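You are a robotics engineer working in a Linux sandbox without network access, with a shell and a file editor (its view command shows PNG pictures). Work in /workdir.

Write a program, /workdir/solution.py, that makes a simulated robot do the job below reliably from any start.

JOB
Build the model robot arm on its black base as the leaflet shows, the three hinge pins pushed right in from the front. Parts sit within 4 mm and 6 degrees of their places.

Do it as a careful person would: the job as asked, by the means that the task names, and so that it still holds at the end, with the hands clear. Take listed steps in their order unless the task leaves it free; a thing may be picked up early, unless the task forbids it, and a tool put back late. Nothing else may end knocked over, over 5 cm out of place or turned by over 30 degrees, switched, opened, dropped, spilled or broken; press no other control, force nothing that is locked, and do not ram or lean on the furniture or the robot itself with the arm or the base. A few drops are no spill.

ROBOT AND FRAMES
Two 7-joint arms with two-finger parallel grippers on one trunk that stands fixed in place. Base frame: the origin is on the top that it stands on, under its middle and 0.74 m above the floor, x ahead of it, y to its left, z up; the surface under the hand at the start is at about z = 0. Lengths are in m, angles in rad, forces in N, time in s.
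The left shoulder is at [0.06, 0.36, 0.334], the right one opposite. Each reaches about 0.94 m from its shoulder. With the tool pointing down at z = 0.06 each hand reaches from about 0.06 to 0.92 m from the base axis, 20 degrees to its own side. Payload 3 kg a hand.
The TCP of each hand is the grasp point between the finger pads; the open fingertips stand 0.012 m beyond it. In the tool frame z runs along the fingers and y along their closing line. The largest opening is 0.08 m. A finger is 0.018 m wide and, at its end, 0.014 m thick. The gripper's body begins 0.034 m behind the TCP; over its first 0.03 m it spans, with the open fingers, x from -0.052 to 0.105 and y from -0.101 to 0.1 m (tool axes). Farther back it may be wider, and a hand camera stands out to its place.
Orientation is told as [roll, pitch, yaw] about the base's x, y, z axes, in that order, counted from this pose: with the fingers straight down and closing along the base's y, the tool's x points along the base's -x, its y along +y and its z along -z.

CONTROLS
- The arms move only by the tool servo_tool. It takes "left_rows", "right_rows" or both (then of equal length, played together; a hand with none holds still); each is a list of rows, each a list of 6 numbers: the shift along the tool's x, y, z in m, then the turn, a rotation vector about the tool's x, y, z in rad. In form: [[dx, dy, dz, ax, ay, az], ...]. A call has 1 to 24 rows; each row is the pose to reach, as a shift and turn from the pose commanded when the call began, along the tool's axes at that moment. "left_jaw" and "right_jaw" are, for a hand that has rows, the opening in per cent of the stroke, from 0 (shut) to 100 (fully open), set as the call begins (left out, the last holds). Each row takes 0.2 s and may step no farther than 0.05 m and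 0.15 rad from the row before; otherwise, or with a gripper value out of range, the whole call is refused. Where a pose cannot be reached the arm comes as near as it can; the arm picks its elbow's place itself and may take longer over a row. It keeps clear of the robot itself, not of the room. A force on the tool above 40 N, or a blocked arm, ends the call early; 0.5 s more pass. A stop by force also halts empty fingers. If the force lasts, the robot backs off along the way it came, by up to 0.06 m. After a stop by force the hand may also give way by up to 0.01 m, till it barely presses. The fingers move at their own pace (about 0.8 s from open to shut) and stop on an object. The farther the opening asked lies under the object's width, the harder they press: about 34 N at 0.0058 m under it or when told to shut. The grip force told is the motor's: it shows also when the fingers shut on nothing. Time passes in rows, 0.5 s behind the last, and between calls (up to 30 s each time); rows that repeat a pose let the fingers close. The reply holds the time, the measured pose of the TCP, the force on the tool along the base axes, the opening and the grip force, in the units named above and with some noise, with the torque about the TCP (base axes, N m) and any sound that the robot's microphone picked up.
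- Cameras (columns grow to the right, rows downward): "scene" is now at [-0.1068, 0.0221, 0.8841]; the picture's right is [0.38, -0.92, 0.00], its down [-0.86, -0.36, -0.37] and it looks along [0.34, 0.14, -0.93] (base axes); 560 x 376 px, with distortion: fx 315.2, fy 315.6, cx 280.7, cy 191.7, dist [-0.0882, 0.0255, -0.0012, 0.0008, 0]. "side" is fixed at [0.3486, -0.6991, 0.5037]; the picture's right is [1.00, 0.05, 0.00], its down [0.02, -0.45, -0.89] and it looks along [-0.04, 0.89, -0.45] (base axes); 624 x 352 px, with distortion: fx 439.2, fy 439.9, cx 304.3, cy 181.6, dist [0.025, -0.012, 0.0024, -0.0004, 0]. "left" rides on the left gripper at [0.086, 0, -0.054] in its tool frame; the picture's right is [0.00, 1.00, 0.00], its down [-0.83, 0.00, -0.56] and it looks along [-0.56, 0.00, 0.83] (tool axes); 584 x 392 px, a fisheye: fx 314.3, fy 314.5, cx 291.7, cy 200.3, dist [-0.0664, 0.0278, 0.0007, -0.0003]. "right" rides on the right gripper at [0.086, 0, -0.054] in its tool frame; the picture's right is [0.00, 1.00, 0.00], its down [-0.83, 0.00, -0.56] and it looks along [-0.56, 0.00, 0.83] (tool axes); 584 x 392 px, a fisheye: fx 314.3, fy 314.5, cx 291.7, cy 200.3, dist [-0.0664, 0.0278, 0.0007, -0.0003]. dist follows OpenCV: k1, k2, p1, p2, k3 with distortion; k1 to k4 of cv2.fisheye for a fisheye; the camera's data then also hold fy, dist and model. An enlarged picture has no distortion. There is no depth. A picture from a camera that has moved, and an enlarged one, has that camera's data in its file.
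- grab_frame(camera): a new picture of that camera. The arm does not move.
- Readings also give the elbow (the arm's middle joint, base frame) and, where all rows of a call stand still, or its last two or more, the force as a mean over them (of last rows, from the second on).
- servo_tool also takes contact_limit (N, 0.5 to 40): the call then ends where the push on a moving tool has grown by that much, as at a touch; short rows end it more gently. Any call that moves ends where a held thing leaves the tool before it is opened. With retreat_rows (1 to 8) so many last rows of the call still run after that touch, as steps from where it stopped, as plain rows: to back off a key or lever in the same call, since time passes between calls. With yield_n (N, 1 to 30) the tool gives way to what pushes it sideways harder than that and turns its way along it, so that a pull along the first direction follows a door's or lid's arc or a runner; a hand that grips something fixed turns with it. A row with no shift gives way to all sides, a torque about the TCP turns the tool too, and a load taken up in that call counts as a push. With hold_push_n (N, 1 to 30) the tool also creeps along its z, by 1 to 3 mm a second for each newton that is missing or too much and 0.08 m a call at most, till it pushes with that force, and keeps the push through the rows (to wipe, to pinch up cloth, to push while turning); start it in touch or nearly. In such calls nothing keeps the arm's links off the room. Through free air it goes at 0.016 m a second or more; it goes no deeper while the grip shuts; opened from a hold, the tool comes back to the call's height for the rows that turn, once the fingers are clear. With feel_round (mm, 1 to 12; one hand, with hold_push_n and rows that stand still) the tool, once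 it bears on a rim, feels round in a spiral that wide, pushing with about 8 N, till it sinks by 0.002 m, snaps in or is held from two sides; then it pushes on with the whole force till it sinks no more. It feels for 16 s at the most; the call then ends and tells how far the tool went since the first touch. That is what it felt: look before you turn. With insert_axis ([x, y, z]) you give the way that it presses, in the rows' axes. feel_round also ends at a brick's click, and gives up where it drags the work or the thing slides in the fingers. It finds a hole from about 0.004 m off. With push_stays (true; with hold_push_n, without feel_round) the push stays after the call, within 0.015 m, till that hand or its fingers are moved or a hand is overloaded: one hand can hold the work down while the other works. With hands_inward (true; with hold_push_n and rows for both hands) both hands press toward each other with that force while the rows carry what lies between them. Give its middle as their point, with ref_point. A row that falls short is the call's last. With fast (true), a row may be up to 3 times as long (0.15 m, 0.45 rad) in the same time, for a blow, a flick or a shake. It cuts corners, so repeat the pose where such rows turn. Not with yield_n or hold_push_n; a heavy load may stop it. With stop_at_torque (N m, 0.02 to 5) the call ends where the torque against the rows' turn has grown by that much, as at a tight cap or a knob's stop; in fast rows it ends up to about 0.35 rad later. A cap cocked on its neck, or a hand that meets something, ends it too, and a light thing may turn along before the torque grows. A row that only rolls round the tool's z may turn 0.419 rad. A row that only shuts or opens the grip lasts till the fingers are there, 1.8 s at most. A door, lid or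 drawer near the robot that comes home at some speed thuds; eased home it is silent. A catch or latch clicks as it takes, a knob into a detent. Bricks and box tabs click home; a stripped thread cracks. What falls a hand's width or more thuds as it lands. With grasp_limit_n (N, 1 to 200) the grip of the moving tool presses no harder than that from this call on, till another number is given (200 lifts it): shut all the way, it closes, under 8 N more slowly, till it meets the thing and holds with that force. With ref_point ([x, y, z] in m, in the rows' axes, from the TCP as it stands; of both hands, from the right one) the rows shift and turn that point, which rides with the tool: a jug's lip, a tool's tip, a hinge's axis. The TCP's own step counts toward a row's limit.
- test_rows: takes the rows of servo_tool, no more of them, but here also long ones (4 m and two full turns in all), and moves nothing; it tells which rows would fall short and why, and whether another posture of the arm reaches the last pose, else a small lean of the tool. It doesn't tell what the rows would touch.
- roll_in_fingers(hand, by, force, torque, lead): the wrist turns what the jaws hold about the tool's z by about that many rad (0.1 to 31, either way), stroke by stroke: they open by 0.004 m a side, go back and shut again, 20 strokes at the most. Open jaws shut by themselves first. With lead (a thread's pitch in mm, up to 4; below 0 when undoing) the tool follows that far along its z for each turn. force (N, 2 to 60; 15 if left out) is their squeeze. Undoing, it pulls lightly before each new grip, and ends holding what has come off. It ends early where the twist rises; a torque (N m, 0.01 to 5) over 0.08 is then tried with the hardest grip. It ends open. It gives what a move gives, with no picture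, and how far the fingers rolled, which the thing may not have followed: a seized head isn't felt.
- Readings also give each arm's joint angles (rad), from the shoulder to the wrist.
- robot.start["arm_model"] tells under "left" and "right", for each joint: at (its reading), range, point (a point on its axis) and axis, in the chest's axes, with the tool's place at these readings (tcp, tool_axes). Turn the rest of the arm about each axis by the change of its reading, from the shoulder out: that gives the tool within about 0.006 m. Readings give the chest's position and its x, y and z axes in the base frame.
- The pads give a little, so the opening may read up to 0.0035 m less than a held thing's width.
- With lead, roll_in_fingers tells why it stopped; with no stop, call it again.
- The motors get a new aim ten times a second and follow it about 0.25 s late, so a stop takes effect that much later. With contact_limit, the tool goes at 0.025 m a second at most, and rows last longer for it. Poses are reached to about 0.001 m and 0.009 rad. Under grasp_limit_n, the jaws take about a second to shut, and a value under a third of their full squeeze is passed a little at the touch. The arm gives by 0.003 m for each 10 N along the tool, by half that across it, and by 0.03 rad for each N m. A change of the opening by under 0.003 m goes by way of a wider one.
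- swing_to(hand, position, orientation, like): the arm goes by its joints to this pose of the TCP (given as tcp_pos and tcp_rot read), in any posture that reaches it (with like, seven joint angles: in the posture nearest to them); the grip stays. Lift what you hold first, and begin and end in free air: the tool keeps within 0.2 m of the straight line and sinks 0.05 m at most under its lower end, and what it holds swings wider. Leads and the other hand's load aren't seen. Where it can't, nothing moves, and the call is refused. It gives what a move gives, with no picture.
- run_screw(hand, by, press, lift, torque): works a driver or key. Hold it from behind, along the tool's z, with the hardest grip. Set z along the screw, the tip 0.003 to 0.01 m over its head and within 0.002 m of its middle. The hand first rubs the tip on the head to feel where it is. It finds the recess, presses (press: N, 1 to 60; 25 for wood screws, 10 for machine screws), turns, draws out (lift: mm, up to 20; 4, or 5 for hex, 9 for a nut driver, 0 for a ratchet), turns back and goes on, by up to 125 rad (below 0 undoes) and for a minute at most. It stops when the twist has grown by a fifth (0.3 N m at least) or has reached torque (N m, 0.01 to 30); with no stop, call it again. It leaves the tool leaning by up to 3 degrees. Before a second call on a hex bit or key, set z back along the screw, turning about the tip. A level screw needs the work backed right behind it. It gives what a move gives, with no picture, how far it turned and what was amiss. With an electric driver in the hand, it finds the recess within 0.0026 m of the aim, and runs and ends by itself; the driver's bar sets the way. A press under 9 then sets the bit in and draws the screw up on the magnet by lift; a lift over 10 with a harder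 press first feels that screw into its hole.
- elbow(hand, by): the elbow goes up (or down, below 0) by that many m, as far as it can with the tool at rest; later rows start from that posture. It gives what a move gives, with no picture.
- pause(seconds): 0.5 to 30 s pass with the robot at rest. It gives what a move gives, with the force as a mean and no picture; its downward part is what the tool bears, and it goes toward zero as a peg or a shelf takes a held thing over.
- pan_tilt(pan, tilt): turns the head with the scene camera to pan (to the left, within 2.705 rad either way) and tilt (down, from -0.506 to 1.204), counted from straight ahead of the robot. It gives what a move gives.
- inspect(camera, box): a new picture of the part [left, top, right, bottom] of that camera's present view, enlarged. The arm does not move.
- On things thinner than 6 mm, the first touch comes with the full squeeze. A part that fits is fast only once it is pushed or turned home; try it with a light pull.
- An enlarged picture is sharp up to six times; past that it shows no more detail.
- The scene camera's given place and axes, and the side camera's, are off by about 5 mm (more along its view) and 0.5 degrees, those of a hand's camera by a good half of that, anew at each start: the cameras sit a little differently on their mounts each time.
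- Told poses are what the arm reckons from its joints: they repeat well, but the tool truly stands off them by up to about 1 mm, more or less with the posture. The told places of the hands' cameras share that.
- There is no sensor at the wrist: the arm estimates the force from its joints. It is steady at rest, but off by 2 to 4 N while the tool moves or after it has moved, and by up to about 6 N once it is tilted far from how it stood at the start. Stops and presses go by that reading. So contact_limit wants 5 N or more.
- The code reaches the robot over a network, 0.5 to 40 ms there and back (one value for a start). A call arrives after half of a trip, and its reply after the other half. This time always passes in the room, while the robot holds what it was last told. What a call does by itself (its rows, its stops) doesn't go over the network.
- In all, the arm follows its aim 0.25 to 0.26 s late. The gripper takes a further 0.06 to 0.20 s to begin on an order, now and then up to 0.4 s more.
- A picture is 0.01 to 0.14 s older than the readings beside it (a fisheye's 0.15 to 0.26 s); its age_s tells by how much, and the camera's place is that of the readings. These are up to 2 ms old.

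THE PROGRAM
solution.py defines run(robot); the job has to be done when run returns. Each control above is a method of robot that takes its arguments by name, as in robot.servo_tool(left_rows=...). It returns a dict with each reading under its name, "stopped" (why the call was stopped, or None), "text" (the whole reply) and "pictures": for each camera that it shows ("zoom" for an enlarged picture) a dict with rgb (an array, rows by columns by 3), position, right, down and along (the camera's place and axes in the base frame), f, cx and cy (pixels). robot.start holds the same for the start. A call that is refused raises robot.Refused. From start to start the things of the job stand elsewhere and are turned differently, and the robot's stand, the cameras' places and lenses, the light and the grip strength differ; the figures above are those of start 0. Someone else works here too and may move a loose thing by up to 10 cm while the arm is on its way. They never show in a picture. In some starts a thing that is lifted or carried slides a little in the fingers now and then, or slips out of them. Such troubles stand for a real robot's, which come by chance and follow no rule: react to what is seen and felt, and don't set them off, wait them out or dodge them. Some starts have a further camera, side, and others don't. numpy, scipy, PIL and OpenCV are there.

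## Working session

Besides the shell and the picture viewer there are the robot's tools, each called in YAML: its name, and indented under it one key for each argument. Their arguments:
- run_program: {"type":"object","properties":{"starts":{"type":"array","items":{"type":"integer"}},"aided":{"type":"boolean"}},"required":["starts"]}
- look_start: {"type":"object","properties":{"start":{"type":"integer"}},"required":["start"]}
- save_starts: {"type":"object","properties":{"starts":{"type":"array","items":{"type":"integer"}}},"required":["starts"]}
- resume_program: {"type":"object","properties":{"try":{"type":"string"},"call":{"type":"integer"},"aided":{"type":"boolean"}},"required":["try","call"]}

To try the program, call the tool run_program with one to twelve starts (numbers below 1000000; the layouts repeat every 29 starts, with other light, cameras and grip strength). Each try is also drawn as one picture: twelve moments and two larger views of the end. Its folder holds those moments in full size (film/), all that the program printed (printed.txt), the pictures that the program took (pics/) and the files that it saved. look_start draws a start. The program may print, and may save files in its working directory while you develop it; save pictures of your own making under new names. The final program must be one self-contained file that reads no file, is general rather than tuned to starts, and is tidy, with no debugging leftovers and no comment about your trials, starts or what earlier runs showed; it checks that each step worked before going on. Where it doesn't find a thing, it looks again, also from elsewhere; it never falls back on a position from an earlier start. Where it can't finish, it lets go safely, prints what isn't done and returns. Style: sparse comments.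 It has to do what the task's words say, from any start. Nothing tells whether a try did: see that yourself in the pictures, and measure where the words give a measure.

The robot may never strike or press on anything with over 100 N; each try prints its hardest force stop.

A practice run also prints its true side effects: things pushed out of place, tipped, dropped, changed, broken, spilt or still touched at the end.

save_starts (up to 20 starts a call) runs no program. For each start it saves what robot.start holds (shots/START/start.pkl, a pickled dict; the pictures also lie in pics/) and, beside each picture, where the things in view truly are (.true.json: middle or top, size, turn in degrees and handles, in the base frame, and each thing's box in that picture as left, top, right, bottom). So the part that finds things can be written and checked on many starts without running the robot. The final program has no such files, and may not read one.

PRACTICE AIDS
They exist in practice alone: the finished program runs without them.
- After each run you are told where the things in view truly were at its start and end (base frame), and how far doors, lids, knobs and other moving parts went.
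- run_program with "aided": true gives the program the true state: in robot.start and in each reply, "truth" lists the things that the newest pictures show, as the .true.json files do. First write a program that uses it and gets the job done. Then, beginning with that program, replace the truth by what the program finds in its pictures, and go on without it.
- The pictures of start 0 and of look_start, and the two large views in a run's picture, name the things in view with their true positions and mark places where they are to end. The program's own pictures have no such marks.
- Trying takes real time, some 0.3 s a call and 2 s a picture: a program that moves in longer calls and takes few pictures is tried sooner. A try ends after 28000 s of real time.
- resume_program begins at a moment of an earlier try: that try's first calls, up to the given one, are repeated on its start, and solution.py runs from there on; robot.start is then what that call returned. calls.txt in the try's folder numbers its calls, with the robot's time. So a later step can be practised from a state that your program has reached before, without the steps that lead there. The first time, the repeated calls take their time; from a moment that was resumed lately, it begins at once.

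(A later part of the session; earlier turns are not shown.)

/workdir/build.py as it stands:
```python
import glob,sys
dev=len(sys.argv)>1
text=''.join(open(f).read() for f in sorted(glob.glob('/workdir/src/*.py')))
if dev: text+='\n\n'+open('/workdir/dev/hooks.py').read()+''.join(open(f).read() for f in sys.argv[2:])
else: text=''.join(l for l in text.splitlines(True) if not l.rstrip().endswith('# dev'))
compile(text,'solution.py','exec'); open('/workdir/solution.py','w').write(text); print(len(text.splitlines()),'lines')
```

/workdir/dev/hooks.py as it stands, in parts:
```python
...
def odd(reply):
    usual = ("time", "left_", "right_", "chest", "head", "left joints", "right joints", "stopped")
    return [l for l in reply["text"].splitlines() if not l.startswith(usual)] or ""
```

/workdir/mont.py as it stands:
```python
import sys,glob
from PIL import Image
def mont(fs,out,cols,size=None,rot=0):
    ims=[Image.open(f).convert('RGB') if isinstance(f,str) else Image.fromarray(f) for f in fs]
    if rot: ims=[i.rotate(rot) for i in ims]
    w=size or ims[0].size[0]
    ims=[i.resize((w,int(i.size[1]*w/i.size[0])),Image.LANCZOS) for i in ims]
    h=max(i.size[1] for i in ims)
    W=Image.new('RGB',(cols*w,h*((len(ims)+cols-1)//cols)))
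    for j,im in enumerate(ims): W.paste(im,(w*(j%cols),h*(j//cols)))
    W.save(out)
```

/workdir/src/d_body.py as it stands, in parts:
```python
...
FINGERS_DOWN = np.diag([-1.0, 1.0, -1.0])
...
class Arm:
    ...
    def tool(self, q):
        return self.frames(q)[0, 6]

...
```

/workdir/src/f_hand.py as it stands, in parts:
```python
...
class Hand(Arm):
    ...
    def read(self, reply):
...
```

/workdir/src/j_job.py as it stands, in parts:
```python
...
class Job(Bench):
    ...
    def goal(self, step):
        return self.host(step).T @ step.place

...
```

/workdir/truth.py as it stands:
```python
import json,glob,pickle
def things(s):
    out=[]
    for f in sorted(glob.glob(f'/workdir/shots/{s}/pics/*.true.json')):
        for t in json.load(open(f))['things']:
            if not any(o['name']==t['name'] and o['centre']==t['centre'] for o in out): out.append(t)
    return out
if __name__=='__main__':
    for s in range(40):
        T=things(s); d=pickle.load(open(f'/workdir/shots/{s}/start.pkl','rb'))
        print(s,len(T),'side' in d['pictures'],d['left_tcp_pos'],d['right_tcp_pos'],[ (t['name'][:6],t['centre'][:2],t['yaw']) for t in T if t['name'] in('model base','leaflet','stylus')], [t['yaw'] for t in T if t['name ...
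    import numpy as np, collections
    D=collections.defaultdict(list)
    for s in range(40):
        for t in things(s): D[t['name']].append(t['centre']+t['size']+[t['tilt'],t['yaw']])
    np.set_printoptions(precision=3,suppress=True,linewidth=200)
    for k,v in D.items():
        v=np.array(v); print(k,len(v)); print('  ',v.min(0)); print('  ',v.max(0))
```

```bash
cd /workdir; cat src/j_job.py dev/hooks.py dev/base.py
```

```text
# ---------------------------------------------------------------- the job

class Job(Bench):
    def __init__(self, robot):
        super().__init__(robot)
        self.mounted = {}

    def host(self, step):
        return self.mounted[step.host]

    def goal(self, step):
        return self.host(step).T @ step.place

    def way(self, step):
        return self.host(step).T[:3, :3] @ step.way

    def taking(self, hand, part):
        space = Space(hand, self.obstacles(part), self.other(hand).column)
        return Visit(space, part.kind, part.T, 40 * MM * EZ, True)

    def putting(self, hand, step, without):
        space = Space(hand, self.obstacles(*without), self.other(hand).column)
        return Visit(space, step.kind, self.goal(step), -self.way(step) * (step.depth + 6 * MM), False)

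    def plan(self, step):
        loose = [p for p in self.parts if p.kind is step.kind and not p.step]
        pairs = []
        for hand in self.hands:
            put = self.putting(hand, step, loose)
            pairs += [(self.taking(hand, part), put) for part in loose]
        transfer, n = plan_transfer(pairs)
        return transfer, transfer and loose[n % len(loose)]

    def pick(self, part, transfer):
        hand, reach, grip = transfer.arm, transfer.take, transfer.grip
        hand.jaws(reach.opening)
        self.travel(hand, reach.trail[0])
        hand.rest()
        view = self.view(hand.camera, part.corners, [part], FIXED)
        guess = fit([Guess(part.kind.shape, part.T, ON_TABLE)], [view], 8 * MM)
        note("pick look", guess.score(), guess.seen, twist_to(part.T, guess.T, part.middle) * 1e3)  # dev
        keep("pick", [guess], [view], hand=hand.T)  # dev
        change, part.T = guess.T @ inv(part.T), guess.T
        T = change @ reach.T
        hand.move(change @ reach.before[-1])
        hand.settle(blend(change @ reach.before[-1], T, 0.4), -T[:3, 2])
        hand.move(T, step=4 * MM, contact_limit=12)
        hand.jaws(0)
        if abs(hand.width + 1.5 * MM - grip.width) > 4 * MM:
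            raise Mishap(f"the {part.kind.name} is not in the grip")
        hand.held, hand.grip = part, grip
        hand.move(*[change @ A for A in reach.after], step=12 * MM)

    def align(self, hand, step, observer, reach):
        """Measures the held part against its host."""
        part, host = hand.held, self.host(step)
        points = np.vstack([part.corners, host.corners])
        views = [self.view(hand.camera, points, [part, host])]
        if observer:
            views.append(self.view(observer.camera, points, [part, host], OTHER_CAMERA))
        held = Guess(part.kind.shape, part.T, spread([2, 0.5, 2], [0.7, 3, 0.7], hand.T[:3, :3]))
        target = Guess(host.kind.shape, host.T, spread([1.5, 1.5, 1], 1))
        fit([held, target], views, reach)
        note("  align", held.score(), held.seen, target.score(), target.seen, "rel", twist_to(step.place, part.kind.nearest(inv(target.T) @ held.T, step.place), apply(step.place, part.kind.shape.middle)) * 1e3, "held", twist_to(part.T, held.T, part.middle) * 1e3, "host", twist_to(host.T, target.T, host.middle) * 1e3)  # dev
        keep("align " + step.title, [held, target], views, hand=hand.T)  # dev
        part.T, host.T = held.T, target.T
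        hand.grip = Grip(inv(held.T) @ hand.T, hand.grip.width)

    def seat_pose(self, hand, step, short=0.0):
        """The tool's pose that has the held part in its place, or that far short of it."""
        return shifted(step.kind.nearest(self.goal(step), hand.held.T) @ hand.grip.T, -short * self.way(step))

    def short(self, hand, step):
        return (self.goal(step)[:3, 3] - hand.held.T[:3, 3]) @ self.way(step)

    def push_home(self, hand, step, offset):
        """Slides the held part in; tells whether it got to its seat."""
        shorts = [np.inf]
        hand.settle(shifted(self.seat_pose(hand, step, step.depth + 2 * MM), offset), -self.way(step))
        while True:
            end = shifted(self.seat_pose(hand, step, -1.5 * MM), offset)
            stopped = hand.play(straight(hand.aim, end, 2.5 * MM), contact_limit=5 if len(shorts) < 2 else 7)
            shorts.append(self.short(hand, step))
            note("  short", shorts[-1] * 1e3, "push", hand.force @ self.way(step))  # dev
            if not stopped or shorts[-1] < 1.5 * MM or shorts[-1] > shorts[-2] - 1.5 * MM:
                return shorts[-1] < 2.5 * MM

    def insert(self, step, transfer, observer):
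        hand, reach = transfer.arm, transfer.put
        self.travel(hand, reach.trail[0])
        hand.rest()
        self.align(hand, step, observer, 6 * MM)
        across = self.host(step).T[:3, :3] @ np.eye(3)[abs(step.way) < 0.5].T
        for offset in ((0, 0), (0, 0), (1, 0), (-1, 0), (0, 1), (0, -1)):
            for _ in range(3):
                hand.settle(self.seat_pose(hand, step, step.depth + 5 * MM), -self.way(step))
                self.align(hand, step, observer, 3 * MM)
                shift, angle = gap(hand.aim, self.seat_pose(hand, step, step.depth + 5 * MM))
                if shift < 1.0 * MM and angle < 0.8 * DEG:
                    break
            if self.push_home(hand, step, across @ offset * 1.2 * MM):
                break
            hand.move(shifted(hand.aim, -self.way(step) * (step.depth + 5 * MM - self.short(hand, step))), step=4 * MM)
        else:
            raise Mishap(f"the {step.title} does not go in")
        hand.rest()
        self.align(hand, step, observer, 3 * MM)
        part, hand.held = hand.held, None
        part.T, part.step = step.kind.nearest(part.T, self.goal(step)), step
        self.mounted[step.kind] = part
        hand.jaws(reach.opening)
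        hand.move(hand.aim @ inv(reach.T) @ reach.after[0], step=10 * MM)
        host = self.host(step)
        views = [self.view(h.camera, np.vstack([part.corners, host.corners]), [part, host], OTHER_CAMERA) for h in (hand, observer) if h]
        a, b = Guess(part.kind.shape, self.goal(step), spread(1.5, 1.5)), Guess(host.kind.shape, host.T, spread(1, 1))
        fit([a, b], views, 4 * MM)
        note("  after ", a.score(), a.seen, b.score(), b.seen, "rel", twist_to(step.place, step.kind.nearest(inv(b.T) @ a.T, step.place), apply(inv(b.T), part.middle)) * 1e3)  # dev
        keep("after " + step.title, [a, b], views, hand=hand.T)  # dev
        part.T, host.T = a.T, b.T

    def mount(self, step):
        transfer, part = self.plan(step)
        if not transfer:
            raise Mishap("no plan")
        hand, other = transfer.arm, self.other(transfer.arm)
        note("STEP", step.title, hand.name, transfer.cost, transfer.take.T[:3, 2], transfer.put.T[:3, 2])  # dev
        gear = hand_balls(transfer.take.opening, hand.side)
        reserved = hand.filled(np.vstack([transfer.take.trail[::3], transfer.put.trail[::3]]), gear)
        way, goal = self.way(step), shifted(self.goal(step), -self.way(step) * (step.depth + 5 * MM))
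        tool = shifted(transfer.put.T, -way * (step.depth + 5 * MM))
        first = unit((tool @ MOUNT)[:3, 3] - apply(goal, step.kind.shape.middle))
        points = np.vstack([apply(T, s.points[s.luck < 0.02]) for s, T in ((step.kind.shape, goal), (step.host.shape, self.host(step).T))])
        hiders = [(p.kind.shape, p.T) for p in self.parts if p not in (part, self.host(step))] + [(hand_shape(transfer.grip.width), tool)]
        cost, q = self.vantage(other, points, lambda ways: 2 * (ways @ first) ** 2 + 2 * (ways @ way + 0.35) ** 2, [reserved], (0.22, 0.32), hiders)
        note("vantage", cost)  # dev
        if q is None:
            self.make_way(other, reserved)
        else:
            self.travel(other, q)
        self.pick(part, transfer)
        self.insert(step, transfer, None if q is None else other)


def run(robot):
    job = Job(robot)
    dev_start(job)  # dev
    job.calibrate(job.mounted[BASE])
    for step in LEAFLET:
        job.mount(step)
import pickle, time
np.set_printoptions(precision=2, suppress=True, linewidth=250)
_T0 = time.process_time(); _N = [0]
def note(*a):
    with open("log.txt", "a") as f: print(f"{time.process_time()-_T0:5.0f}", *[f"{x:.3f}" if isinstance(x, float) else str(x).replace("\n", "") for x in a], file=f)
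def keep(tag, guesses, views, **more):
    _N[0] += 1
    names = {id(k.shape): k.name for k in KIT}
    rec = dict(tag=tag, guesses=[(names.get(id(g.shape)), g.start, g.T, g.prior, g.about) for g in guesses], more=more,
               views=[dict(rgb=cv2.imencode(".jpg", v.picture.rgb, [1, 97])[1], start=v.start, T=v.picture.T, f=v.picture.f, centre=v.picture.centre, prior=v.prior,
                           hiders=[(names.get(id(s), getattr(s, "width", None)), T) for s, T in v.hiders]) for v in views])
    with open("looks.pkl", "ab") as f: pickle.dump(rec, f)
    note("  kept", _N[0] - 1, tag)
def dev_start(job):
    N = {k.name: k for k in KIT}; N["model base"] = BASE
    ts = job.robot.start["truth"]; ts = ts["things"] if isinstance(ts, dict) else ts
    h = np.zeros(Table.CELLS.shape[:2])
    def paint(T, x, y, z):
        p = apply(inv(T), Table.CELLS); m = (p[..., 0] > x[0]) & (p[..., 0] < x[1]) & (p[..., 1] > y[0]) & (p[..., 1] < y[1]); h[m] = np.maximum(h, z(p) if callable(z) else z)[m]
    for t in ts:
        if t["name"] in N:
            k = N[t["name"]]; job.parts.append(Part(k, pose(rz(t["yaw"] * DEG) @ rx(t["tilt"] * DEG), t["centre"]) @ pose(None, -k.shape.middle)))
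            if k is PIN: job.fixtures.append((PIN_REST, job.parts[-1].T))
            if k is BASE: job.mounted[BASE] = job.parts[-1]; job.parts[-1].step = True
        T = pose(rz(t["yaw"] * DEG), list(t["centre"][:2]) + [0])
        if t["name"] == "leaflet": paint(T, (-.21, .21), (-.1, .1), lambda p: np.minimum((p[..., 1] + .1) * 1.7 + .01, .27)); paint(T, (-2, 2), (.1, 2), 1)
        if t["name"] == "stylus": paint(T, (-.255, .015), (-.02, .02), .016); paint(T, (.2, .7), (.05, .3), .27); paint(T, (.11, .7), (-.25, .05), .03)
    job.table = Table(h)
def odd(reply):
    usual = ("time", "left_", "right_", "chest", "head", "left joints", "right joints", "stopped")
    return [l for l in reply["text"].splitlines() if not l.startswith(usual)] or ""
import sys,glob,pickle,json,time; sys.path.insert(0,'/workdir')
for _f in sorted(glob.glob('/workdir/src/*.py')): exec(compile(open(_f).read(),_f,'exec'))
from truth import things
from mont import mont
np.set_printoptions(precision=3,suppress=True,linewidth=200)
NAMES={k.name:k for k in KIT}; NAMES['model base']=BASE
def from_truth(t):
    k=NAMES[t['name']]; R=rz(t['yaw']*DEG)@rx(t['tilt']*DEG)
    return Part(k,pose(R,t['centre'])@pose(None,-k.shape.middle))
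def true_parts(ts): return [from_truth(t) for t in ts if t['name'] in NAMES]
def paint(h,T,x,y,z):
    p=apply(inv(T),Table.CELLS); m=(p[...,0]>x[0])&(p[...,0]<x[1])&(p[...,1]>y[0])&(p[...,1]<y[1]); h[m]=np.maximum(h,z(p) if callable(z) else z)[m]
def true_table(ts):
    h=np.zeros(Table.CELLS.shape[:2])
    for t in ts:
        T=pose(rz(t['yaw']*DEG),t['centre'][:2]+[0])
        if t['name']=='leaflet': paint(h,T,(-.21,.21),(-.1,.1),lambda p:np.minimum((p[...,1]+.1)*1.7+.01,.27))
        if t['name']=='stylus': paint(h,T,(-.255,.015),(-.02,.02),.02)
    h[Table.CELLS[...,0]>0.82]=1
    return Table(h)
```

```bash
cd /workdir; ls; ls shots/0 shots/0/pics; cat truth.py mont.py dev/look.py dev/feas.py dev/log.sh; ls runs; python - <<'E'
from truth import things
for t in things(0): print(t)
E
```

```text
build.py
dev
kin0.py
kin1.py
lib0.py
mont.py
pics
runs
shots
shots7.pkl
solution.py
src
start0
truth.py
shots/0:
pics
start.pkl

shots/0/pics:
000_left.json
000_left.png
000_left.true.json
000_right.json
000_right.png
000_right.true.json
000_scene.json
000_scene.png
000_scene.true.json
000_side.json
000_side.png
000_side.true.json
import json,glob,pickle
def things(s):
    out=[]
    for f in sorted(glob.glob(f'/workdir/shots/{s}/pics/*.true.json')):
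        for t in json.load(open(f))['things']:
            if not any(o['name']==t['name'] and o['centre']==t['centre'] for o in out): out.append(t)
    return out
if __name__=='__main__':
    for s in range(40):
        T=things(s); d=pickle.load(open(f'/workdir/shots/{s}/start.pkl','rb'))
        print(s,len(T),'side' in d['pictures'],d['left_tcp_pos'],d['right_tcp_pos'],[ (t['name'][:6],t['centre'][:2],t['yaw']) for t in T if t['name'] in('model base','leaflet','stylus')], [t['yaw'] for t in T if t['name']=='hinge pin'][:1])
    import numpy as np, collections
    D=collections.defaultdict(list)
    for s in range(40):
        for t in things(s): D[t['name']].append(t['centre']+t['size']+[t['tilt'],t['yaw']])
    np.set_printoptions(precision=3,suppress=True,linewidth=200)
    for k,v in D.items():
        v=np.array(v); print(k,len(v)); print('  ',v.min(0)); print('  ',v.max(0))
import sys,glob
from PIL import Image
def mont(fs,out,cols,size=None,rot=0):
    ims=[Image.open(f).convert('RGB') if isinstance(f,str) else Image.fromarray(f) for f in fs]
    if rot: ims=[i.rotate(rot) for i in ims]
    w=size or ims[0].size[0]
    ims=[i.resize((w,int(i.size[1]*w/i.size[0])),Image.LANCZOS) for i in ims]
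    h=max(i.size[1] for i in ims)
    W=Image.new('RGB',(cols*w,h*((len(ims)+cols-1)//cols)))
    for j,im in enumerate(ims): W.paste(im,(w*(j%cols),h*(j//cols)))
    W.save(out)
"""python dev/look.py RUN i j k ... -> /tmp/look.png with overlays"""
exec(open('/workdir/dev/base.py').read())
def looks(run):
    out=[]
    with open(glob.glob(f'/workdir/runs/{int(run):03d}_*')[0]+'/looks.pkl' if str(run).isdigit() else f'/workdir/runs/{run}/looks.pkl','rb') as f:
        while True:
            try: out.append(pickle.load(f))
            except EOFError: return out
def views_of(rec,fitted=True):
    vs=[]
    for v in rec['views']:
        hs=[(NAMES[n].shape if isinstance(n,str) else hand_shape(n),T) for n,T in v['hiders'] if n is not None]
        w=View(Picture(cv2.imdecode(v['rgb'],1),v['start'],v['f'],v['centre']),hs,v['prior'])
        if fitted: w.picture.T=v['T']
        vs.append(w)
    return vs
def draw(view,gs,scale=1):
    im=np.clip((view.picture.rgb/255.)**0.7*255,0,255).astype(np.uint8)
    im=cv2.resize(im,None,fx=scale,fy=scale,interpolation=cv2.INTER_CUBIC)
    for k,(s,T) in enumerate(gs):
        e=Edges(view.picture,s,T,MM,view.hiders+[g for j,g in enumerate(gs) if j!=k],700)
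        for u in e.uv: 
            x,y=((u+.5)*scale-.5).round().astype(int); im[y:y+1+(scale>1),x:x+1+(scale>1)]=[(255,0,0),(0,255,0),(255,0,255),(0,255,255)][k%4]
    return im
if __name__=='__main__' and len(sys.argv)>2 and 'look.py' in sys.argv[0]:
    L=looks(sys.argv[1]); ims=[]
    for i in map(int,sys.argv[2:]):
        for v in views_of(L[i]):
            im=draw(v,[(NAMES[g[0]].shape,g[2]) for g in L[i]['guesses'] if g[0]]); cv2.putText(im,f"{i} {L[i]['tag']}",(5,15),0,.5,(255,255,0)); ims.append(im)
    H=max(i.shape[0] for i in ims);W=max(i.shape[1] for i in ims); n=3 if len(ims)!=4 else 2
    ims=[np.pad(i,((0,H-i.shape[0]),(0,W-i.shape[1]),(0,0))) for i in ims]; ims+=[ims[0]*0]*(-len(ims)%n)
    cv2.imwrite('/tmp/look.png',np.vstack([np.hstack(ims[k:k+n]) for k in range(0,len(ims),n)])[...,::-1])
exec(open('/workdir/dev/base.py').read())
REST=box((-25,25),(-14,2),(9,41))
def setup(s):
    d=pickle.load(open(f'/workdir/shots/{s}/start.pkl','rb')); ts=things(s)
    parts=true_parts(ts); table=true_table(ts); arms=[Arm(d,n) for n in('left','right')]
    fixed=[(REST,p.T) for p in parts if p.kind is PIN]
    done={BASE:[p for p in parts if p.kind is BASE][0]}; done[BASE].step=True
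    return parts,table,arms,fixed,done
def visits(st,parts,table,arms,fixed,done):
    goal=done[st.host].T@st.place; pairs=[]; who=[]
    for a,o in (arms,arms[::-1]):
        put=Visit(Space(a,Obstacles(table,placed([p for p in parts if p.step or p.kind is not st.kind])+fixed),o.column),st.kind,goal,-done[st.host].T[:3,:3]@st.way*(st.depth+6*MM),False)
        for part in [p for p in parts if p.kind is st.kind and not p.step]:
            sp=Space(a,Obstacles(table,placed([p for p in parts if p is not part])+fixed),o.column)
            pairs.append((Visit(sp,st.kind,part.T,EZ*.04,True),put)); who.append(part)
    return goal,pairs,who
def run(s,yaw=None):
    W=parts,table,arms,fixed,done=setup(s)
    line=f'{s:2d} y={done[BASE].T[1,3]:.2f} yaw={heading(done[BASE].T)/DEG:5.0f} '; t0=time.time(); tr_t=0
    for st in LEAFLET:
        goal,pairs,who=visits(st,*W); tr,n=plan_transfer(pairs)
        if tr:
            part=who[n]; gear=np.vstack([hand_balls(tr.grip.width,tr.arm.side),load_balls(st.kind.shape,inv(tr.grip.T))]); t1=time.time()
            r=pairs[n][0].space.route(tr.take.trail[-1],tr.put.trail[0],gear); tr_t+=time.time()-t1
            ln=lambda T:np.arccos(np.clip(-T[2,2],-1,1))/DEG
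            line+=f'|{tr.arm.name[0]}{tr.cost:.1f} {ln(tr.take.T):.0f}/{ln(tr.put.T):.0f} {len(r) if r else "X"}'
        else: line+='|NONE'+st.title[:7]; part=who[0]
        part.T=goal; part.step=st; done[st.kind]=part
    print(line,f'{time.time()-t0:.0f}s {tr_t:.0f}s',flush=True)
if __name__=='__main__':
    for s in map(int,sys.argv[1:]): run(s)
#!/bin/bash
grep -v "kept\|swing.* $\|calib \|play.*{} err.*w [0-9.]*  $\|_jaw.*w [0-9.]*  $\|: 12} err.*w [0-9.]*  $" /workdir/runs/$1*/log.txt | sed 's/  */ /g; s/contact_limit/cl/; s/stopped in row \([0-9]*\) (.* hand): the force on the tool changed.*/TOUCH \1/' | cut -c1-${2:-200}
003_start0
004_start0
005_start0
006_start0
007_start24
007_start4
008_start0
009_start17
009_start22
010_start11
011_start11
012_start11
013_start11
014_start11
015_start11
015_start18
{'name': 'model base', 'centre': [0.298, 0.176, 0.032], 'size': [0.132, 0.1, 0.064], 'yaw': -122.0, 'tilt': 0, 'foot_top_z': [0.0, 0.064], 'box': [-18, -101, 149, 87]}
{'name': 'dial ring', 'centre': [0.427, 0.341, 0.005], 'size': [0.059, 0.059, 0.01], 'yaw': -165.0, 'tilt': 0, 'foot_top_z': [0.0, 0.01], 'box': [163, 44, 225, 105]}
{'name': 'turret', 'centre': [0.162, 0.505, 0.035], 'size': [0.062, 0.062, 0.07], 'yaw': 41.0, 'tilt': 0, 'foot_top_z': [0.0, 0.07], 'box': [334, -141, 382, -128]}
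{'name': 'lower arm', 'centre': [0.27, 0.358, 0.01], 'size': [0.036, 0.02, 0.11], 'yaw': -86.0, 'tilt': 90, 'foot_top_z': [0.0, 0.02], 'box': [144, -125, 246, -9]}
{'name': 'elbow housing', 'centre': [0.286, 0.487, 0.045], 'size': [0.094, 0.04, 0.09], 'yaw': -56.0, 'tilt': 0, 'foot_top_z': [0.0, 0.09], 'box': [286, -113, 426, -10]}
{'name': 'forearm', 'centre': [0.122, -0.168, 0.016], 'size': [0.106, 0.032, 0.032], 'yaw': 112.0, 'tilt': 0, 'foot_top_z': [0.0, 0.032]}
{'name': 'wrist housing', 'centre': [0.088, 0.131, 0.018], 'size': [0.072, 0.04, 0.036], 'yaw': 106.0, 'tilt': 0, 'foot_top_z': [0.0, 0.036]}
{'name': 'hinge pin', 'centre': [0.324, -0.006, 0.014], 'size': [0.018, 0.018, 0.056], 'yaw': -74.0, 'tilt': 90, 'foot_top_z': [0.004, 0.024], 'box': [-37, 22, 0, 82]}
{'name': 'hinge pin', 'centre': [0.339, -0.055, 0.014], 'size': [0.018, 0.018, 0.056], 'yaw': -74.0, 'tilt': 90, 'foot_top_z': [0.004, 0.024], 'box': [-40, 61, -21, 92]}
{'name': 'hinge pin', 'centre': [0.352, -0.102, 0.014], 'size': [0.018, 0.018, 0.056], 'yaw': -74.0, 'tilt': 90, 'foot_top_z': [0.004, 0.024], 'box': [-42, 93, -36, 102]}
{'name': 'axis motor', 'centre': [0.333, -0.189, 0.02], 'size': [0.028, 0.028, 0.04], 'yaw': 30.0, 'tilt': 0, 'foot_top_z': [0.0, 0.04]}
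{'name': 'axis motor', 'centre': [0.107, 0.22, 0.02], 'size': [0.028, 0.028, 0.04], 'yaw': -47.0, 'tilt': 0, 'foot_top_z': [0.0, 0.04]}
{'name': 'axis motor', 'centre': [0.251, -0.043, 0.02], 'size': [0.028, 0.028, 0.04], 'yaw': 31.0, 'tilt': 0, 'foot_top_z': [0.0, 0.04]}
{'name': 'tool flange', 'centre': [0.413, 0.126, 0.018], 'size': [0.03, 0.03, 0.036], 'yaw': 53.0, 'tilt': 0, 'foot_top_z': [0.0, 0.036], 'box': [21, 78, 55, 113]}
{'name': 'stylus', 'centre': [0.453, -0.227, 0.046], 'size': [0.014, 0.014, 0.084], 'yaw': -85.0, 'tilt': 0, 'foot_top_z': [0.004, 0.088]}
{'name': 'leaflet', 'centre': [0.621, 0.072, 0.133], 'size': [0.42, 0.193, 0.265], 'yaw': -82.0, 'tilt': 0, 'foot_top_z': [0.0, 0.265], 'box': [-50, 137, 215, 443]}
```

View /workdir/start0/pics/000_scene.png

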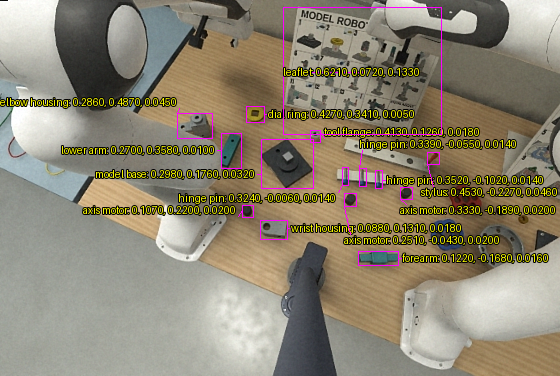

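```bash
cd /workdir; export OMP_NUM_THREADS=1 OPENBLAS_NUM_THREADS=1; python build.py dev; python - <<'E'
from truth import things
for s in (0,1,3,11,12,18,19):
    T=things(s); print(s,len(T),[t['name'] for t in T if t['name']=='leaflet'])
E
time python dev/feas.py 19 3
```

```text
1577 lines
0 16 ['leaflet']
1 16 ['leaflet']
3 16 ['leaflet']
11 16 ['leaflet']
12 16 ['leaflet']
18 16 []
19 16 ['leaflet']
19 y=0.12 yaw=  -80 |r1.4 0/0 1|r0.1 0/0 1|r2.4 30/60 2|l2.5 15/47 2|l0.1 10/10 2|l2.8 5/90 3|l1.8 35/35 5|l0.6 0/0 1|l0.2 0/0 1|l0.6 20/20 1|l1.1 0/0 3|l2.1 15/21 2|l0.6 5/5 1|l0.4 0/0 1 4s 1s
 3 y=0.09 yaw=  -96 |r1.4 10/10 2|l0.4 0/0 2|l1.3 30/60 2|r3.2 15/33 4|NONEelbow h|l3.1 20/36 1|r1.6 35/35 5|l0.7 0/0 2|l0.2 0/0 1|l1.1 20/20 1|l0.5 0/0 1|NONEwrist p|l0.6 5/5 1|l0.4 0/0 1 4s 0s
real	0m9.297s
user	0m8.941s
sys	0m0.096s
```

run_program:
  starts: [19]
  aided: true

```text
start 19: the program crashed; ended at 126 s after 98 calls; force stops 0; side effects: arm lower is still touched; picture: runs/016_start19/film.png
truly, at the start (base frame, m): model base middle [0.319, 0.13, 0.032], turned -80.0 degrees; dial ring middle [0.175, -0.002, 0.005], turned -8.0 degrees; turret middle [0.107, 0.127, 0.035], turned 31.0 degrees; lower arm middle [0.243, 0.281, 0.01], turned -128.0 degrees; elbow housing middle [0.442, 0.108, 0.045], turned -80.0 degrees; forearm middle [0.183, -0.121, 0.016], turned 55.0 degrees; wrist housing middle [0.275, -0.011, 0.018], turned -155.0 degrees; hinge pin middle [0.336, -0.105, 0.014], turned -95.0 degrees; hinge pin middle [0.332, -0.156, 0.014], turned -95.0 degrees; hinge pin middle [0.328, -0.205, 0.014], turned -95.0 degrees; axis motor middle [0.471, -0.107, 0.02], turned 118.0 degrees; axis motor middle [0.173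, -0.23, 0.02], turned -70.0 degrees; axis motor middle [0.472, -0.167, 0.02], turned 109.0 degrees; tool flange middle [0.259, -0.213, 0.018], turned -120.0 degrees; stylus middle [0.415, -0.268, 0.046], turned -87.0 degrees; leaflet middle [0.637, 0.072, 0.133], turned -82.0 degrees
truly, at the end (base frame, m): model base middle [0.319, 0.13, 0.032], turned -80.0 degrees; dial ring middle [0.321, 0.124, 0.041], turned -80.0 degrees; turret middle [0.32, 0.125, 0.081], turned -80.0 degrees; lower arm middle [0.243, 0.281, 0.091], turned -128.0 degrees; elbow housing middle [0.442, 0.108, 0.045], turned -80.0 degrees; forearm middle [0.183, -0.121, 0.016], turned 55.0 degrees; wrist housing middle [0.275, -0.011, 0.018], turned -155.0 degrees; hinge pin middle [0.336, -0.105, 0.014], turned -95.0 degrees; hinge pin middle [0.332, -0.156, 0.014], turned -95.0 degrees; hinge pin middle [0.328, -0.205, 0.014], turned -95.0 degrees; axis motor middle [0.471, -0.107, 0.02], turned 118.0 degrees; axis motor middle [0.173, -0.23, 0.02], turned -70.0 degrees; axis motor middle [0.472, -0.167, 0.02], turned 109.0 degrees; tool flange middle [0.259, -0.213, 0.018], turned -120.0 degrees; stylus middle [0.415, -0.268, 0.046], turned -87.0 degrees; parts rack middle [0.408, -0.146, 0.018], turned -87.0 degrees
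Traceback (most recent call last):
  File "solution.py", line 1544, in run
    job.mount(step)
    ~~~~~~~~~^^^^^^
  File "solution.py", line 1536, in mount
    self.insert(step, transfer, None if q is None else other)
    ~~~~~~~~~~~^^^^^^^^^^^^^^^^^^^^^^^^^^^^^^^^^^^^^^^^^^^^^^
  File "solution.py", line 1485, in insert
    self.travel(hand, reach.trail[0])
    ~~~~~~~~~~~^^^^^^^^^^^^^^^^^^^^^^
  File "solution.py", line 1298, in travel
    raise Mishap(f"no way for the {hand.name} arm")
<run_path>.Mishap: no way for the left arm
```

```bash
cd /workdir; cat runs/016*/log.txt | cut -c1-330 | tail -32; tail -5 runs/016*/calls.txt | cut -c1-400
```

```text
    3   kept 14 align turret
    3 play right 5 {} err [-0.37  0.33  0.07  2.83 -1.04 -0.17] F [ 1.2 -0.4 -0.4] w 0.040  
    3   align 0.865 630 0.814 454 rel [-0.02  0.46 23.11 -6.85  3.64  2.37] held [ 0.08 -0.5   0.3  10.64  4.24  1.92] host [-0.41  0.59  0.32 11.05 -4.16 -0.65]
    3   kept 15 align turret
    3 play right 2 {} err [-0.29 -0.55  0.11  1.33  2.08  1.41] F [ 1.1 -0.1 -0.7] w 0.040  
    3   align 0.875 630 0.852 454 rel [ 0.19 -0.28 22.8  -1.31  2.65 -0.22] held [-0.04  0.18 -0.25  2.41  0.   -1.26] host [-0.15 -0.02  0.08  1.35  0.33  0.35]
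    3   kept 16 align turret
    3 play right 2 {} err [-0.22 -0.31 -0.31  2.56  0.76 -0.2 ] F [ 0.1 -1.1 -0.4] w 0.040  
    3 play right 9 {'contact_limit': 5} err [ 0.37 -0.3   1.19 -0.56  1.22 -0.2 ] F [ 0.2 -1.   1.7] w 0.040 stopped in row 9 (right hand): the force on the tool changed by as much as was asked; the commanded pose now lies on the row's line, as far along as the tool got 
    3   short -0.310 push -1.707
    3   align 0.879 656 0.816 451 rel [ 0.49 -0.33 -0.08  5.87  5.68  0.71] held [-0.14 -0.27  0.17 -5.24 -1.7   0.01] host [  0.34  -0.63  -0.14 -12.39   4.35  -0.91]
    3   kept 17 align turret
    3 play right 1 {'right_jaw': 72.50000000000001} err [0.1 0.  0.  0.  0.  0. ] F [-0.14 -0.52  1.47] w 0.058  
    3 play right 8 {} err [-0.38  0.27 -0.1   0.    0.    0.  ] F [ 1.1 -0.1 -1.1] w 0.058  
    3   after  0.913 654 0.969 473 rel [-0.25 -0.3   0.15  1.78  0.74 -0.3 ]
    3   kept 18 after turret
    3 STEP lower arm left 2.018 [-0.39  0.31 -0.87] [-0.85 -0.15 -0.5 ]
    4 vantage 0.700
    4 swing right t 110.300 dq [ 0.01 -0.   -0.01  0.    0.   -0.   -0.01] err [ 0.1  -0.25 -0.14  2.72 -0.76  0.6 ] 
    4 swing right t 112.000 dq [-0.02  0.    0.02  0.   -0.   -0.01  0.  ] err [ 0.07 -0.04  0.05 -0.66 -1.74 -2.24] 
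    4 play left 1 {'left_jaw': 67.5} err [ 0.34 -0.07  0.12  1.05 -1.46  2.48] F [ 3.19 -1.9  -1.37] w 0.054  
    4 swing left t 116.400 dq [ 0.   -0.05  0.01  0.01  0.03 -0.04 -0.02] err [0.16 0.02 0.37 0.25 0.32 0.23] 
    4 pick look 0.997 187 [-0.5   0.18 -0.06 -1.68 -1.51  3.47]
    4   kept 19 pick
    4 play left 1 {} err [ 0.72 -0.39  0.26  1.93  1.82 -3.25] F [1.4 0.2 0.8] w 0.054  
    4 play left 4 {} err [ 0.38  0.17 -0.24 -1.14 -2.12 -0.25] F [1.3 1.2 0.3] w 0.054  
    4 play left 12 {'contact_limit': 12} err [ 0.21  0.44 -0.24 -0.53 -1.33 -0.25] F [ 1.6 -1.   0.8] w 0.054  
    4 play left 1 {'left_jaw': 0.0} err [ 0.21  0.44 -0.24 -0.52 -1.33  1.75] F [ 1.78 -0.89  0.84] w 0.036  
    4 play left 8 {} err [-0.17  0.11  0.36 -1.14 -2.12 -0.25] F [ 1.2 -0.6  0. ] w 0.036  
    4 refused it found no way there; nothing moved left [-1.325, 1.028, 1.524, 2.815, -1.063, 1.438, 0.66] [-1.176, 1.011, 1.649, 2.389, -0.461, 1.293, -1.288] [-0.175, 0.379, 0.442, 2.325, 1.018, 1.501, -0.531] ('lower arm', [[0.0, -1.0, 0.0, 0.0], [-0.5, -0.0, 0.866, -0.007], [-0.866, -0.0, -0.5, 0.0298], [0.0, 0.0, 0.0, 1.0]]
    4 refused it found no way there; nothing moved left [-1.325, 1.028, 1.524, 2.815, -1.063, 1.438, 0.66] [-1.03, 1.004, 1.538, 2.324, -0.137, 1.537, -2.02] [-0.175, 0.379, 0.442, 2.325, 1.018, 1.501, -0.531] ('lower arm', [[0.0, -1.0, 0.0, 0.0], [-0.5, -0.0, 0.866, -0.007], [-0.866, -0.0, -0.5, 0.0298], [0.0, 0.0, 0.0, 1.0]])
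    4 refused it found no way there; nothing moved left [-1.325, 1.028, 1.524, 2.815, -1.063, 1.438, 0.66] [-1.03, 1.004, 1.538, 2.324, -0.137, 1.537, -2.02] [-0.175, 0.379, 0.442, 2.325, 1.018, 1.501, -0.531] ('lower arm', [[0.0, -1.0, 0.0, 0.0], [-0.5, -0.0, 0.866, -0.007], [-0.866, -0.0, -0.5, 0.0298], [0.0, 0.0, 0.0, 1.0]])
91 118.2 s servo_tool
92 119.6 s servo_tool
93 122.5 s servo_tool
94 124.0 s servo_tool
95 126.1 s servo_tool
```

View /workdir/runs/016_start19/film.png

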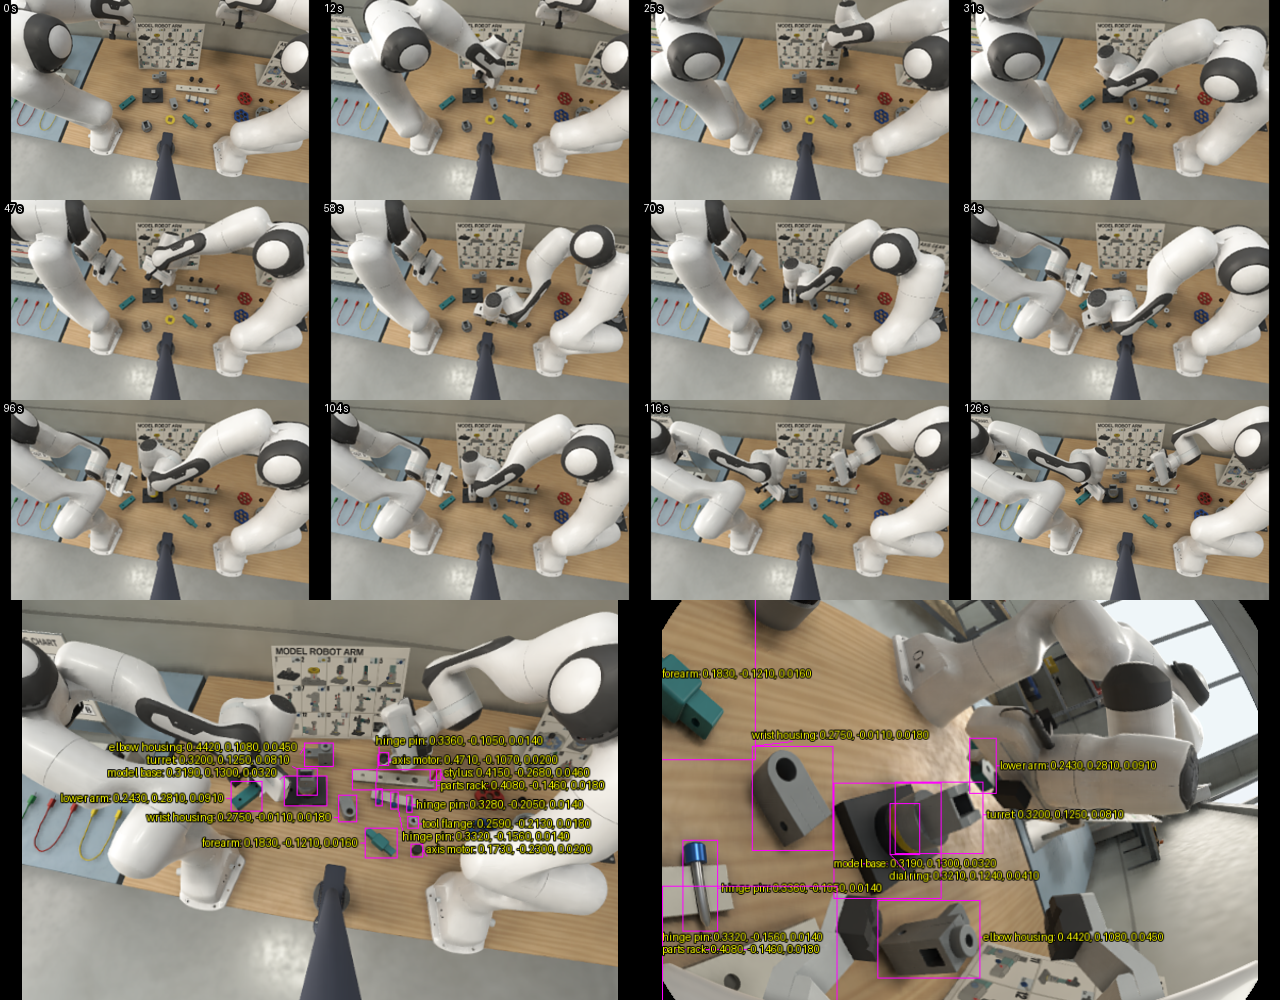

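```bash
cd /workdir; cat dev/x_self.py; cat runs/016*/calls.txt | tail -8; ls runs/016*
```

```text
def run(robot):
    job = Job(robot); rng = np.random.default_rng(int(robot.start["left_tcp_pos"][0]*1e4))
    job.table = Table(np.where(Table.CELLS[..., 0] > 0.33, 0.28, 0.1)); job.parts=[Part(RING,pose(None,(2,2,0)))]
    free = Obstacles(None, placed(job.parts))
    out = []
    for setup in range(8):
        for hand in job.hands:
            for _ in range(200):
                q = PARKED + rng.normal(0, 1, 7) * [0.8, 0.25, 0.5, 0.3, 0.4, 0.3, 1.2]
                q[5] = q[1]*0 + rng.uniform(0.7, 1.8)
                if hand.slack(q) > 0.2 and job.space(hand).room(q, hand.gear).min() > 10 * MM and hand.tool(q)[2,3]>0.33 and hand.tool(q)[0,3]<0.55:
                    try: job.travel(hand, q)
                    except Mishap as e: note(e)
                    break
        for hand in job.hands:
            other = job.other(hand)
            space = Space(hand, free, other.filled(other.q, other.gear)); space.shy = 0
            n = 0
            for _ in range(600):
                c = [hand.shoulder, other.shoulder, np.zeros(3), other.shoulder][rng.integers(4)]
                a = rng.uniform(-1.7, 1.7); r = rng.uniform(0.05, 0.14)
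                T = pose(turn(rng.normal(0, 0.4, 3)) @ rz(rng.uniform(-3.1, 3.1)) @ FINGERS_DOWN, (c[0] + r * np.cos(a), c[1] + r * np.sin(a), rng.uniform(0.01, 0.16)))
                V = shifted(T, [rng.uniform(.1,.2)*np.cos(a), rng.uniform(.1,.2)*np.sin(a), rng.uniform(0,.15)])
                first = straight(hand.T, V, 20 * MM); poses = first + straight(V, T, 5 * MM)
                trail = hand.follow(hand.q, poses)[0][0]
                room = space.room(trail, hand.gear).min(1)
                k = np.argmax(room < 39 * MM)
                if room[-1] > -5 * MM or k <= len(first): continue
                poses = poses[:k + 20]
                if not hand.follow(hand.q, poses)[1][0]: continue
                rows = [V] + poses[k - 1:]
                steps = inv(hand.T) @ np.array(rows)
                try: r = robot.test_rows(**{hand.name + "_rows": np.c_[steps[:, :3, 3], rotvec(steps[:, :3, :3])].tolist()})
                except robot.Refused as e: note(e); continue
                out.append(dict(hand=hand.name, other=other.q, trail=trail[k - 1:k + 20], text=r["text"]))
                n += 1
                if n >= 22: break
            pickle.dump(out, open("self.pkl", "wb")); note(setup, hand.name, n)
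88 116.4 s swing_to
89 117.4 s pause
90 117.5 s inspect
91 118.2 s servo_tool
92 119.6 s servo_tool
93 122.5 s servo_tool
94 124.0 s servo_tool
95 126.1 s servo_tool
calls.txt
film
film.png
log.txt
looks.pkl
pics
printed.txt
solution.py
```

```bash
cd /workdir; cat > dev/x_swing.py <<'E'
def run(robot):
    job = Job(robot); hand = job.hands[0]
    q0 = hand.q.copy(); goal = np.array([-1.176, 1.011, 1.649, 2.389, -0.461, 1.293, -1.288])
    def go(q, like=True):
        T = hand.tool(q); angles = Rotation.from_matrix(T[:3, :3] @ FINGERS_DOWN).as_euler("xyz")
        try:
            r = robot.swing_to(hand="left", position=T[:3, 3].tolist(), orientation=angles.tolist(), **({"like": q.tolist()} if like else {}))
            hand.read(r); print("ok", T[:3,3].round(3), (hand.q-q).round(2), odd(r)); return True
        except robot.Refused as e: print("refused", T[:3,3].round(3), e); return False
    print(q0)
    for f in (1, .9, .8, .7, .6, .5, .4, .3, .2, .1, .02):
        print(f, end=" ")
        if go(q0 + f * (goal - q0)): break
    for f in (1, .9, .8, .7, .6, .5, .4, .3, .2, .1, .02):
        print(f, end=" ")
        if go(q0 + f * (goal - q0)): break
E
python build.py dev dev/x_swing.py
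```

```text
1593 lines
```

resume_program:
  try: "016_start19"
  call: 95

```text
start 19: the program crashed; ended at 126 s after 0 calls; force stops 0; side effects: arm lower is still touched; picture: runs/017_start19/film.png
truly, at the start (base frame, m): model base middle [0.319, 0.13, 0.032], turned -80.0 degrees; dial ring middle [0.175, -0.002, 0.005], turned -8.0 degrees; turret middle [0.107, 0.127, 0.035], turned 31.0 degrees; lower arm middle [0.243, 0.281, 0.01], turned -128.0 degrees; elbow housing middle [0.442, 0.108, 0.045], turned -80.0 degrees; forearm middle [0.183, -0.121, 0.016], turned 55.0 degrees; wrist housing middle [0.275, -0.011, 0.018], turned -155.0 degrees; hinge pin middle [0.336, -0.105, 0.014], turned -95.0 degrees; hinge pin middle [0.332, -0.156, 0.014], turned -95.0 degrees; hinge pin middle [0.328, -0.205, 0.014], turned -95.0 degrees; axis motor middle [0.471, -0.107, 0.02], turned 118.0 degrees; axis motor middle [0.173, -0.23, 0.02], turned -70.0 degrees; axis motor middle [0.472, -0.167, 0.02], turned 109.0 degrees; tool flange middle [0.259, -0.213, 0.018], turned -120.0 degrees; stylus middle [0.415, -0.268, 0.046], turned -87.0 degrees; leaflet middle [0.637, 0.072, 0.133], turned -82.0 degrees
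truly, at the end (base frame, m): model base middle [0.319, 0.13, 0.032], turned -80.0 degrees; dial ring middle [0.321, 0.124, 0.041], turned -80.0 degrees; turret middle [0.32, 0.125, 0.081], turned -80.0 degrees; lower arm middle [0.243, 0.281, 0.091], turned -128.0 degrees; elbow housing middle [0.442, 0.108, 0.045], turned -80.0 degrees; forearm middle [0.183, -0.121, 0.016], turned 55.0 degrees; wrist housing middle [0.275, -0.011, 0.018], turned -155.0 degrees; hinge pin middle [0.336, -0.105, 0.014], turned -95.0 degrees; hinge pin middle [0.332, -0.156, 0.014], turned -95.0 degrees; hinge pin middle [0.328, -0.205, 0.014], turned -95.0 degrees; axis motor middle [0.471, -0.107, 0.02], turned 118.0 degrees; axis motor middle [0.173, -0.23, 0.02], turned -70.0 degrees; axis motor middle [0.472, -0.167, 0.02], turned 109.0 degrees; tool flange middle [0.259, -0.213, 0.018], turned -120.0 degrees; stylus middle [0.415, -0.268, 0.046], turned -87.0 degrees; parts rack middle [0.408, -0.146, 0.018], turned -87.0 degrees
Traceback (most recent call last):
  File "solution.py", line 1579, in run
    job = Job(robot); hand = job.hands[0]
  File "solution.py", line 1400, in __init__
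    super().__init__(robot)
    ~~~~~~~~~~~~~~~~^^^^^^^
  File "solution.py", line 1270, in __init__
    self.hands = [Hand(robot, name) for name in ("left", "right")]
                  ~~~~^^^^^^^^^^^^^
  File "solution.py", line 1190, in __init__
    self.robot, self.camera = robot, Camera(robot, name)
                                     ~~~~~~^^^^^^^^^^^^^
  File "solution.py", line 1153, in __init__
    self.robot, self.name, self.lens = robot, name, robot.start["pictures"][name]
                                                    ~~~~~~~~~~~~~~~~~~~~~~~^^^^^^
KeyError: 'left'
```

```bash
cd /workdir; cat >> dev/hooks.py <<'E'
def dev_resume(robot):
    if "left" not in robot.start.get("pictures", {}):
        robot.start["pictures"] = {n: robot.grab_frame(camera=n)["pictures"][n] for n in ("left", "right", "scene")}
E
sed -i 's/^    job = Job(robot); hand = job.hands\[0\]/    dev_resume(robot); job = Job(robot); hand = job.hands[0]/' dev/x_swing.py; python build.py dev dev/x_swing.py
```

```text
1596 lines
```

resume_program:
  try: "016_start19"
  call: 95

```text
start 19: the program ran to its end; ended at 130 s after 6 calls; force stops 0; side effects: arm lower is still touched; picture: runs/018_start19/film.png
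truly, at the start (base frame, m): model base middle [0.319, 0.13, 0.032], turned -80.0 degrees; dial ring middle [0.175, -0.002, 0.005], turned -8.0 degrees; turret middle [0.107, 0.127, 0.035], turned 31.0 degrees; lower arm middle [0.243, 0.281, 0.01], turned -128.0 degrees; elbow housing middle [0.442, 0.108, 0.045], turned -80.0 degrees; forearm middle [0.183, -0.121, 0.016], turned 55.0 degrees; wrist housing middle [0.275, -0.011, 0.018], turned -155.0 degrees; hinge pin middle [0.336, -0.105, 0.014], turned -95.0 degrees; hinge pin middle [0.332, -0.156, 0.014], turned -95.0 degrees; hinge pin middle [0.328, -0.205, 0.014], turned -95.0 degrees; axis motor middle [0.471, -0.107, 0.02], turned 118.0 degrees; axis motor middle [0.173, -0.23, 0.02], turned -70.0 degrees; axis motor middle [0.472, -0.167, 0.02], turned 109.0 degrees; tool flange middle [0.259, -0.213, 0.018], turned -120.0 degrees; stylus middle [0.415, -0.268, 0.046], turned -87.0 degrees; leaflet middle [0.637, 0.072, 0.133], turned -82.0 degrees
truly, at the end (base frame, m): model base middle [0.319, 0.13, 0.032], turned -80.0 degrees; dial ring middle [0.321, 0.124, 0.041], turned -80.0 degrees; turret middle [0.32, 0.125, 0.081], turned -80.0 degrees; lower arm middle [0.393, 0.151, 0.204], turned 137.0 degrees; elbow housing middle [0.442, 0.108, 0.045], turned -80.0 degrees; forearm middle [0.183, -0.121, 0.016], turned 55.0 degrees; wrist housing middle [0.275, -0.011, 0.018], turned -155.0 degrees; hinge pin middle [0.336, -0.105, 0.014], turned -95.0 degrees; hinge pin middle [0.332, -0.156, 0.014], turned -95.0 degrees; hinge pin middle [0.328, -0.205, 0.014], turned -95.0 degrees; axis motor middle [0.471, -0.107, 0.02], turned 118.0 degrees; axis motor middle [0.173, -0.23, 0.02],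 turned -70.0 degrees; axis motor middle [0.472, -0.167, 0.02], turned 109.0 degrees; tool flange middle [0.259, -0.213, 0.018], turned -120.0 degrees; stylus middle [0.415, -0.268, 0.046], turned -87.0 degrees; parts rack middle [0.408, -0.146, 0.018], turned -87.0 degrees
[-1.32  1.03  1.52  2.81 -1.06  1.44  0.66]
1 refused [0.39 0.14 0.23] it found no way there; nothing moved
0.9 ok [0.38 0.15 0.21] [ 0.   -0.01 -0.   -0.    0.01 -0.   -0.01] 
1 ok [0.39 0.14 0.23] [ 0. -0.  0.  0.  0. -0. -0.]
```

```bash
cd /workdir; cat > dev/x_swing.py <<'E'
def run(robot):
    dev_resume(robot); job = Job(robot); hand = job.hands[0]
    q0 = hand.q.copy(); goal = np.array([-1.176, 1.011, 1.649, 2.389, -0.461, 1.293, -1.288])
    def go(q, like=True):
        T = hand.tool(q); angles = Rotation.from_matrix(T[:3, :3] @ FINGERS_DOWN).as_euler("xyz")
        try:
            r = robot.swing_to(hand="left", position=T[:3, 3].tolist(), orientation=angles.tolist(), **({"like": q.tolist()} if like else {}))
            hand.read(r); return r["time"]
        except robot.Refused as e: return False
    for f in (1, 1, .98, .96, .94, .92, .9, .85, .8, .7, .6, .5, .4, .3, .2, .1, 1.05, 1.1):
        t = go(q0 + f * (goal - q0)); print(f, t, t and go(q0), abs(hand.q - q0).max().round(2))
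    for j in range(7):
        for d in (-0.15, 0.15):
            q = goal.copy(); q[j] += d
            if hand.tool(q)[2, 3] < 0.2: continue
            t = go(q); print("joint", j, d, t, t and go(q0), abs(hand.q - q0).max().round(2))
    go(q0 + .9 * (goal - q0)); go(goal); print("back", go(q0))
E
python build.py dev dev/x_swing.py
```

```text
1597 lines
```

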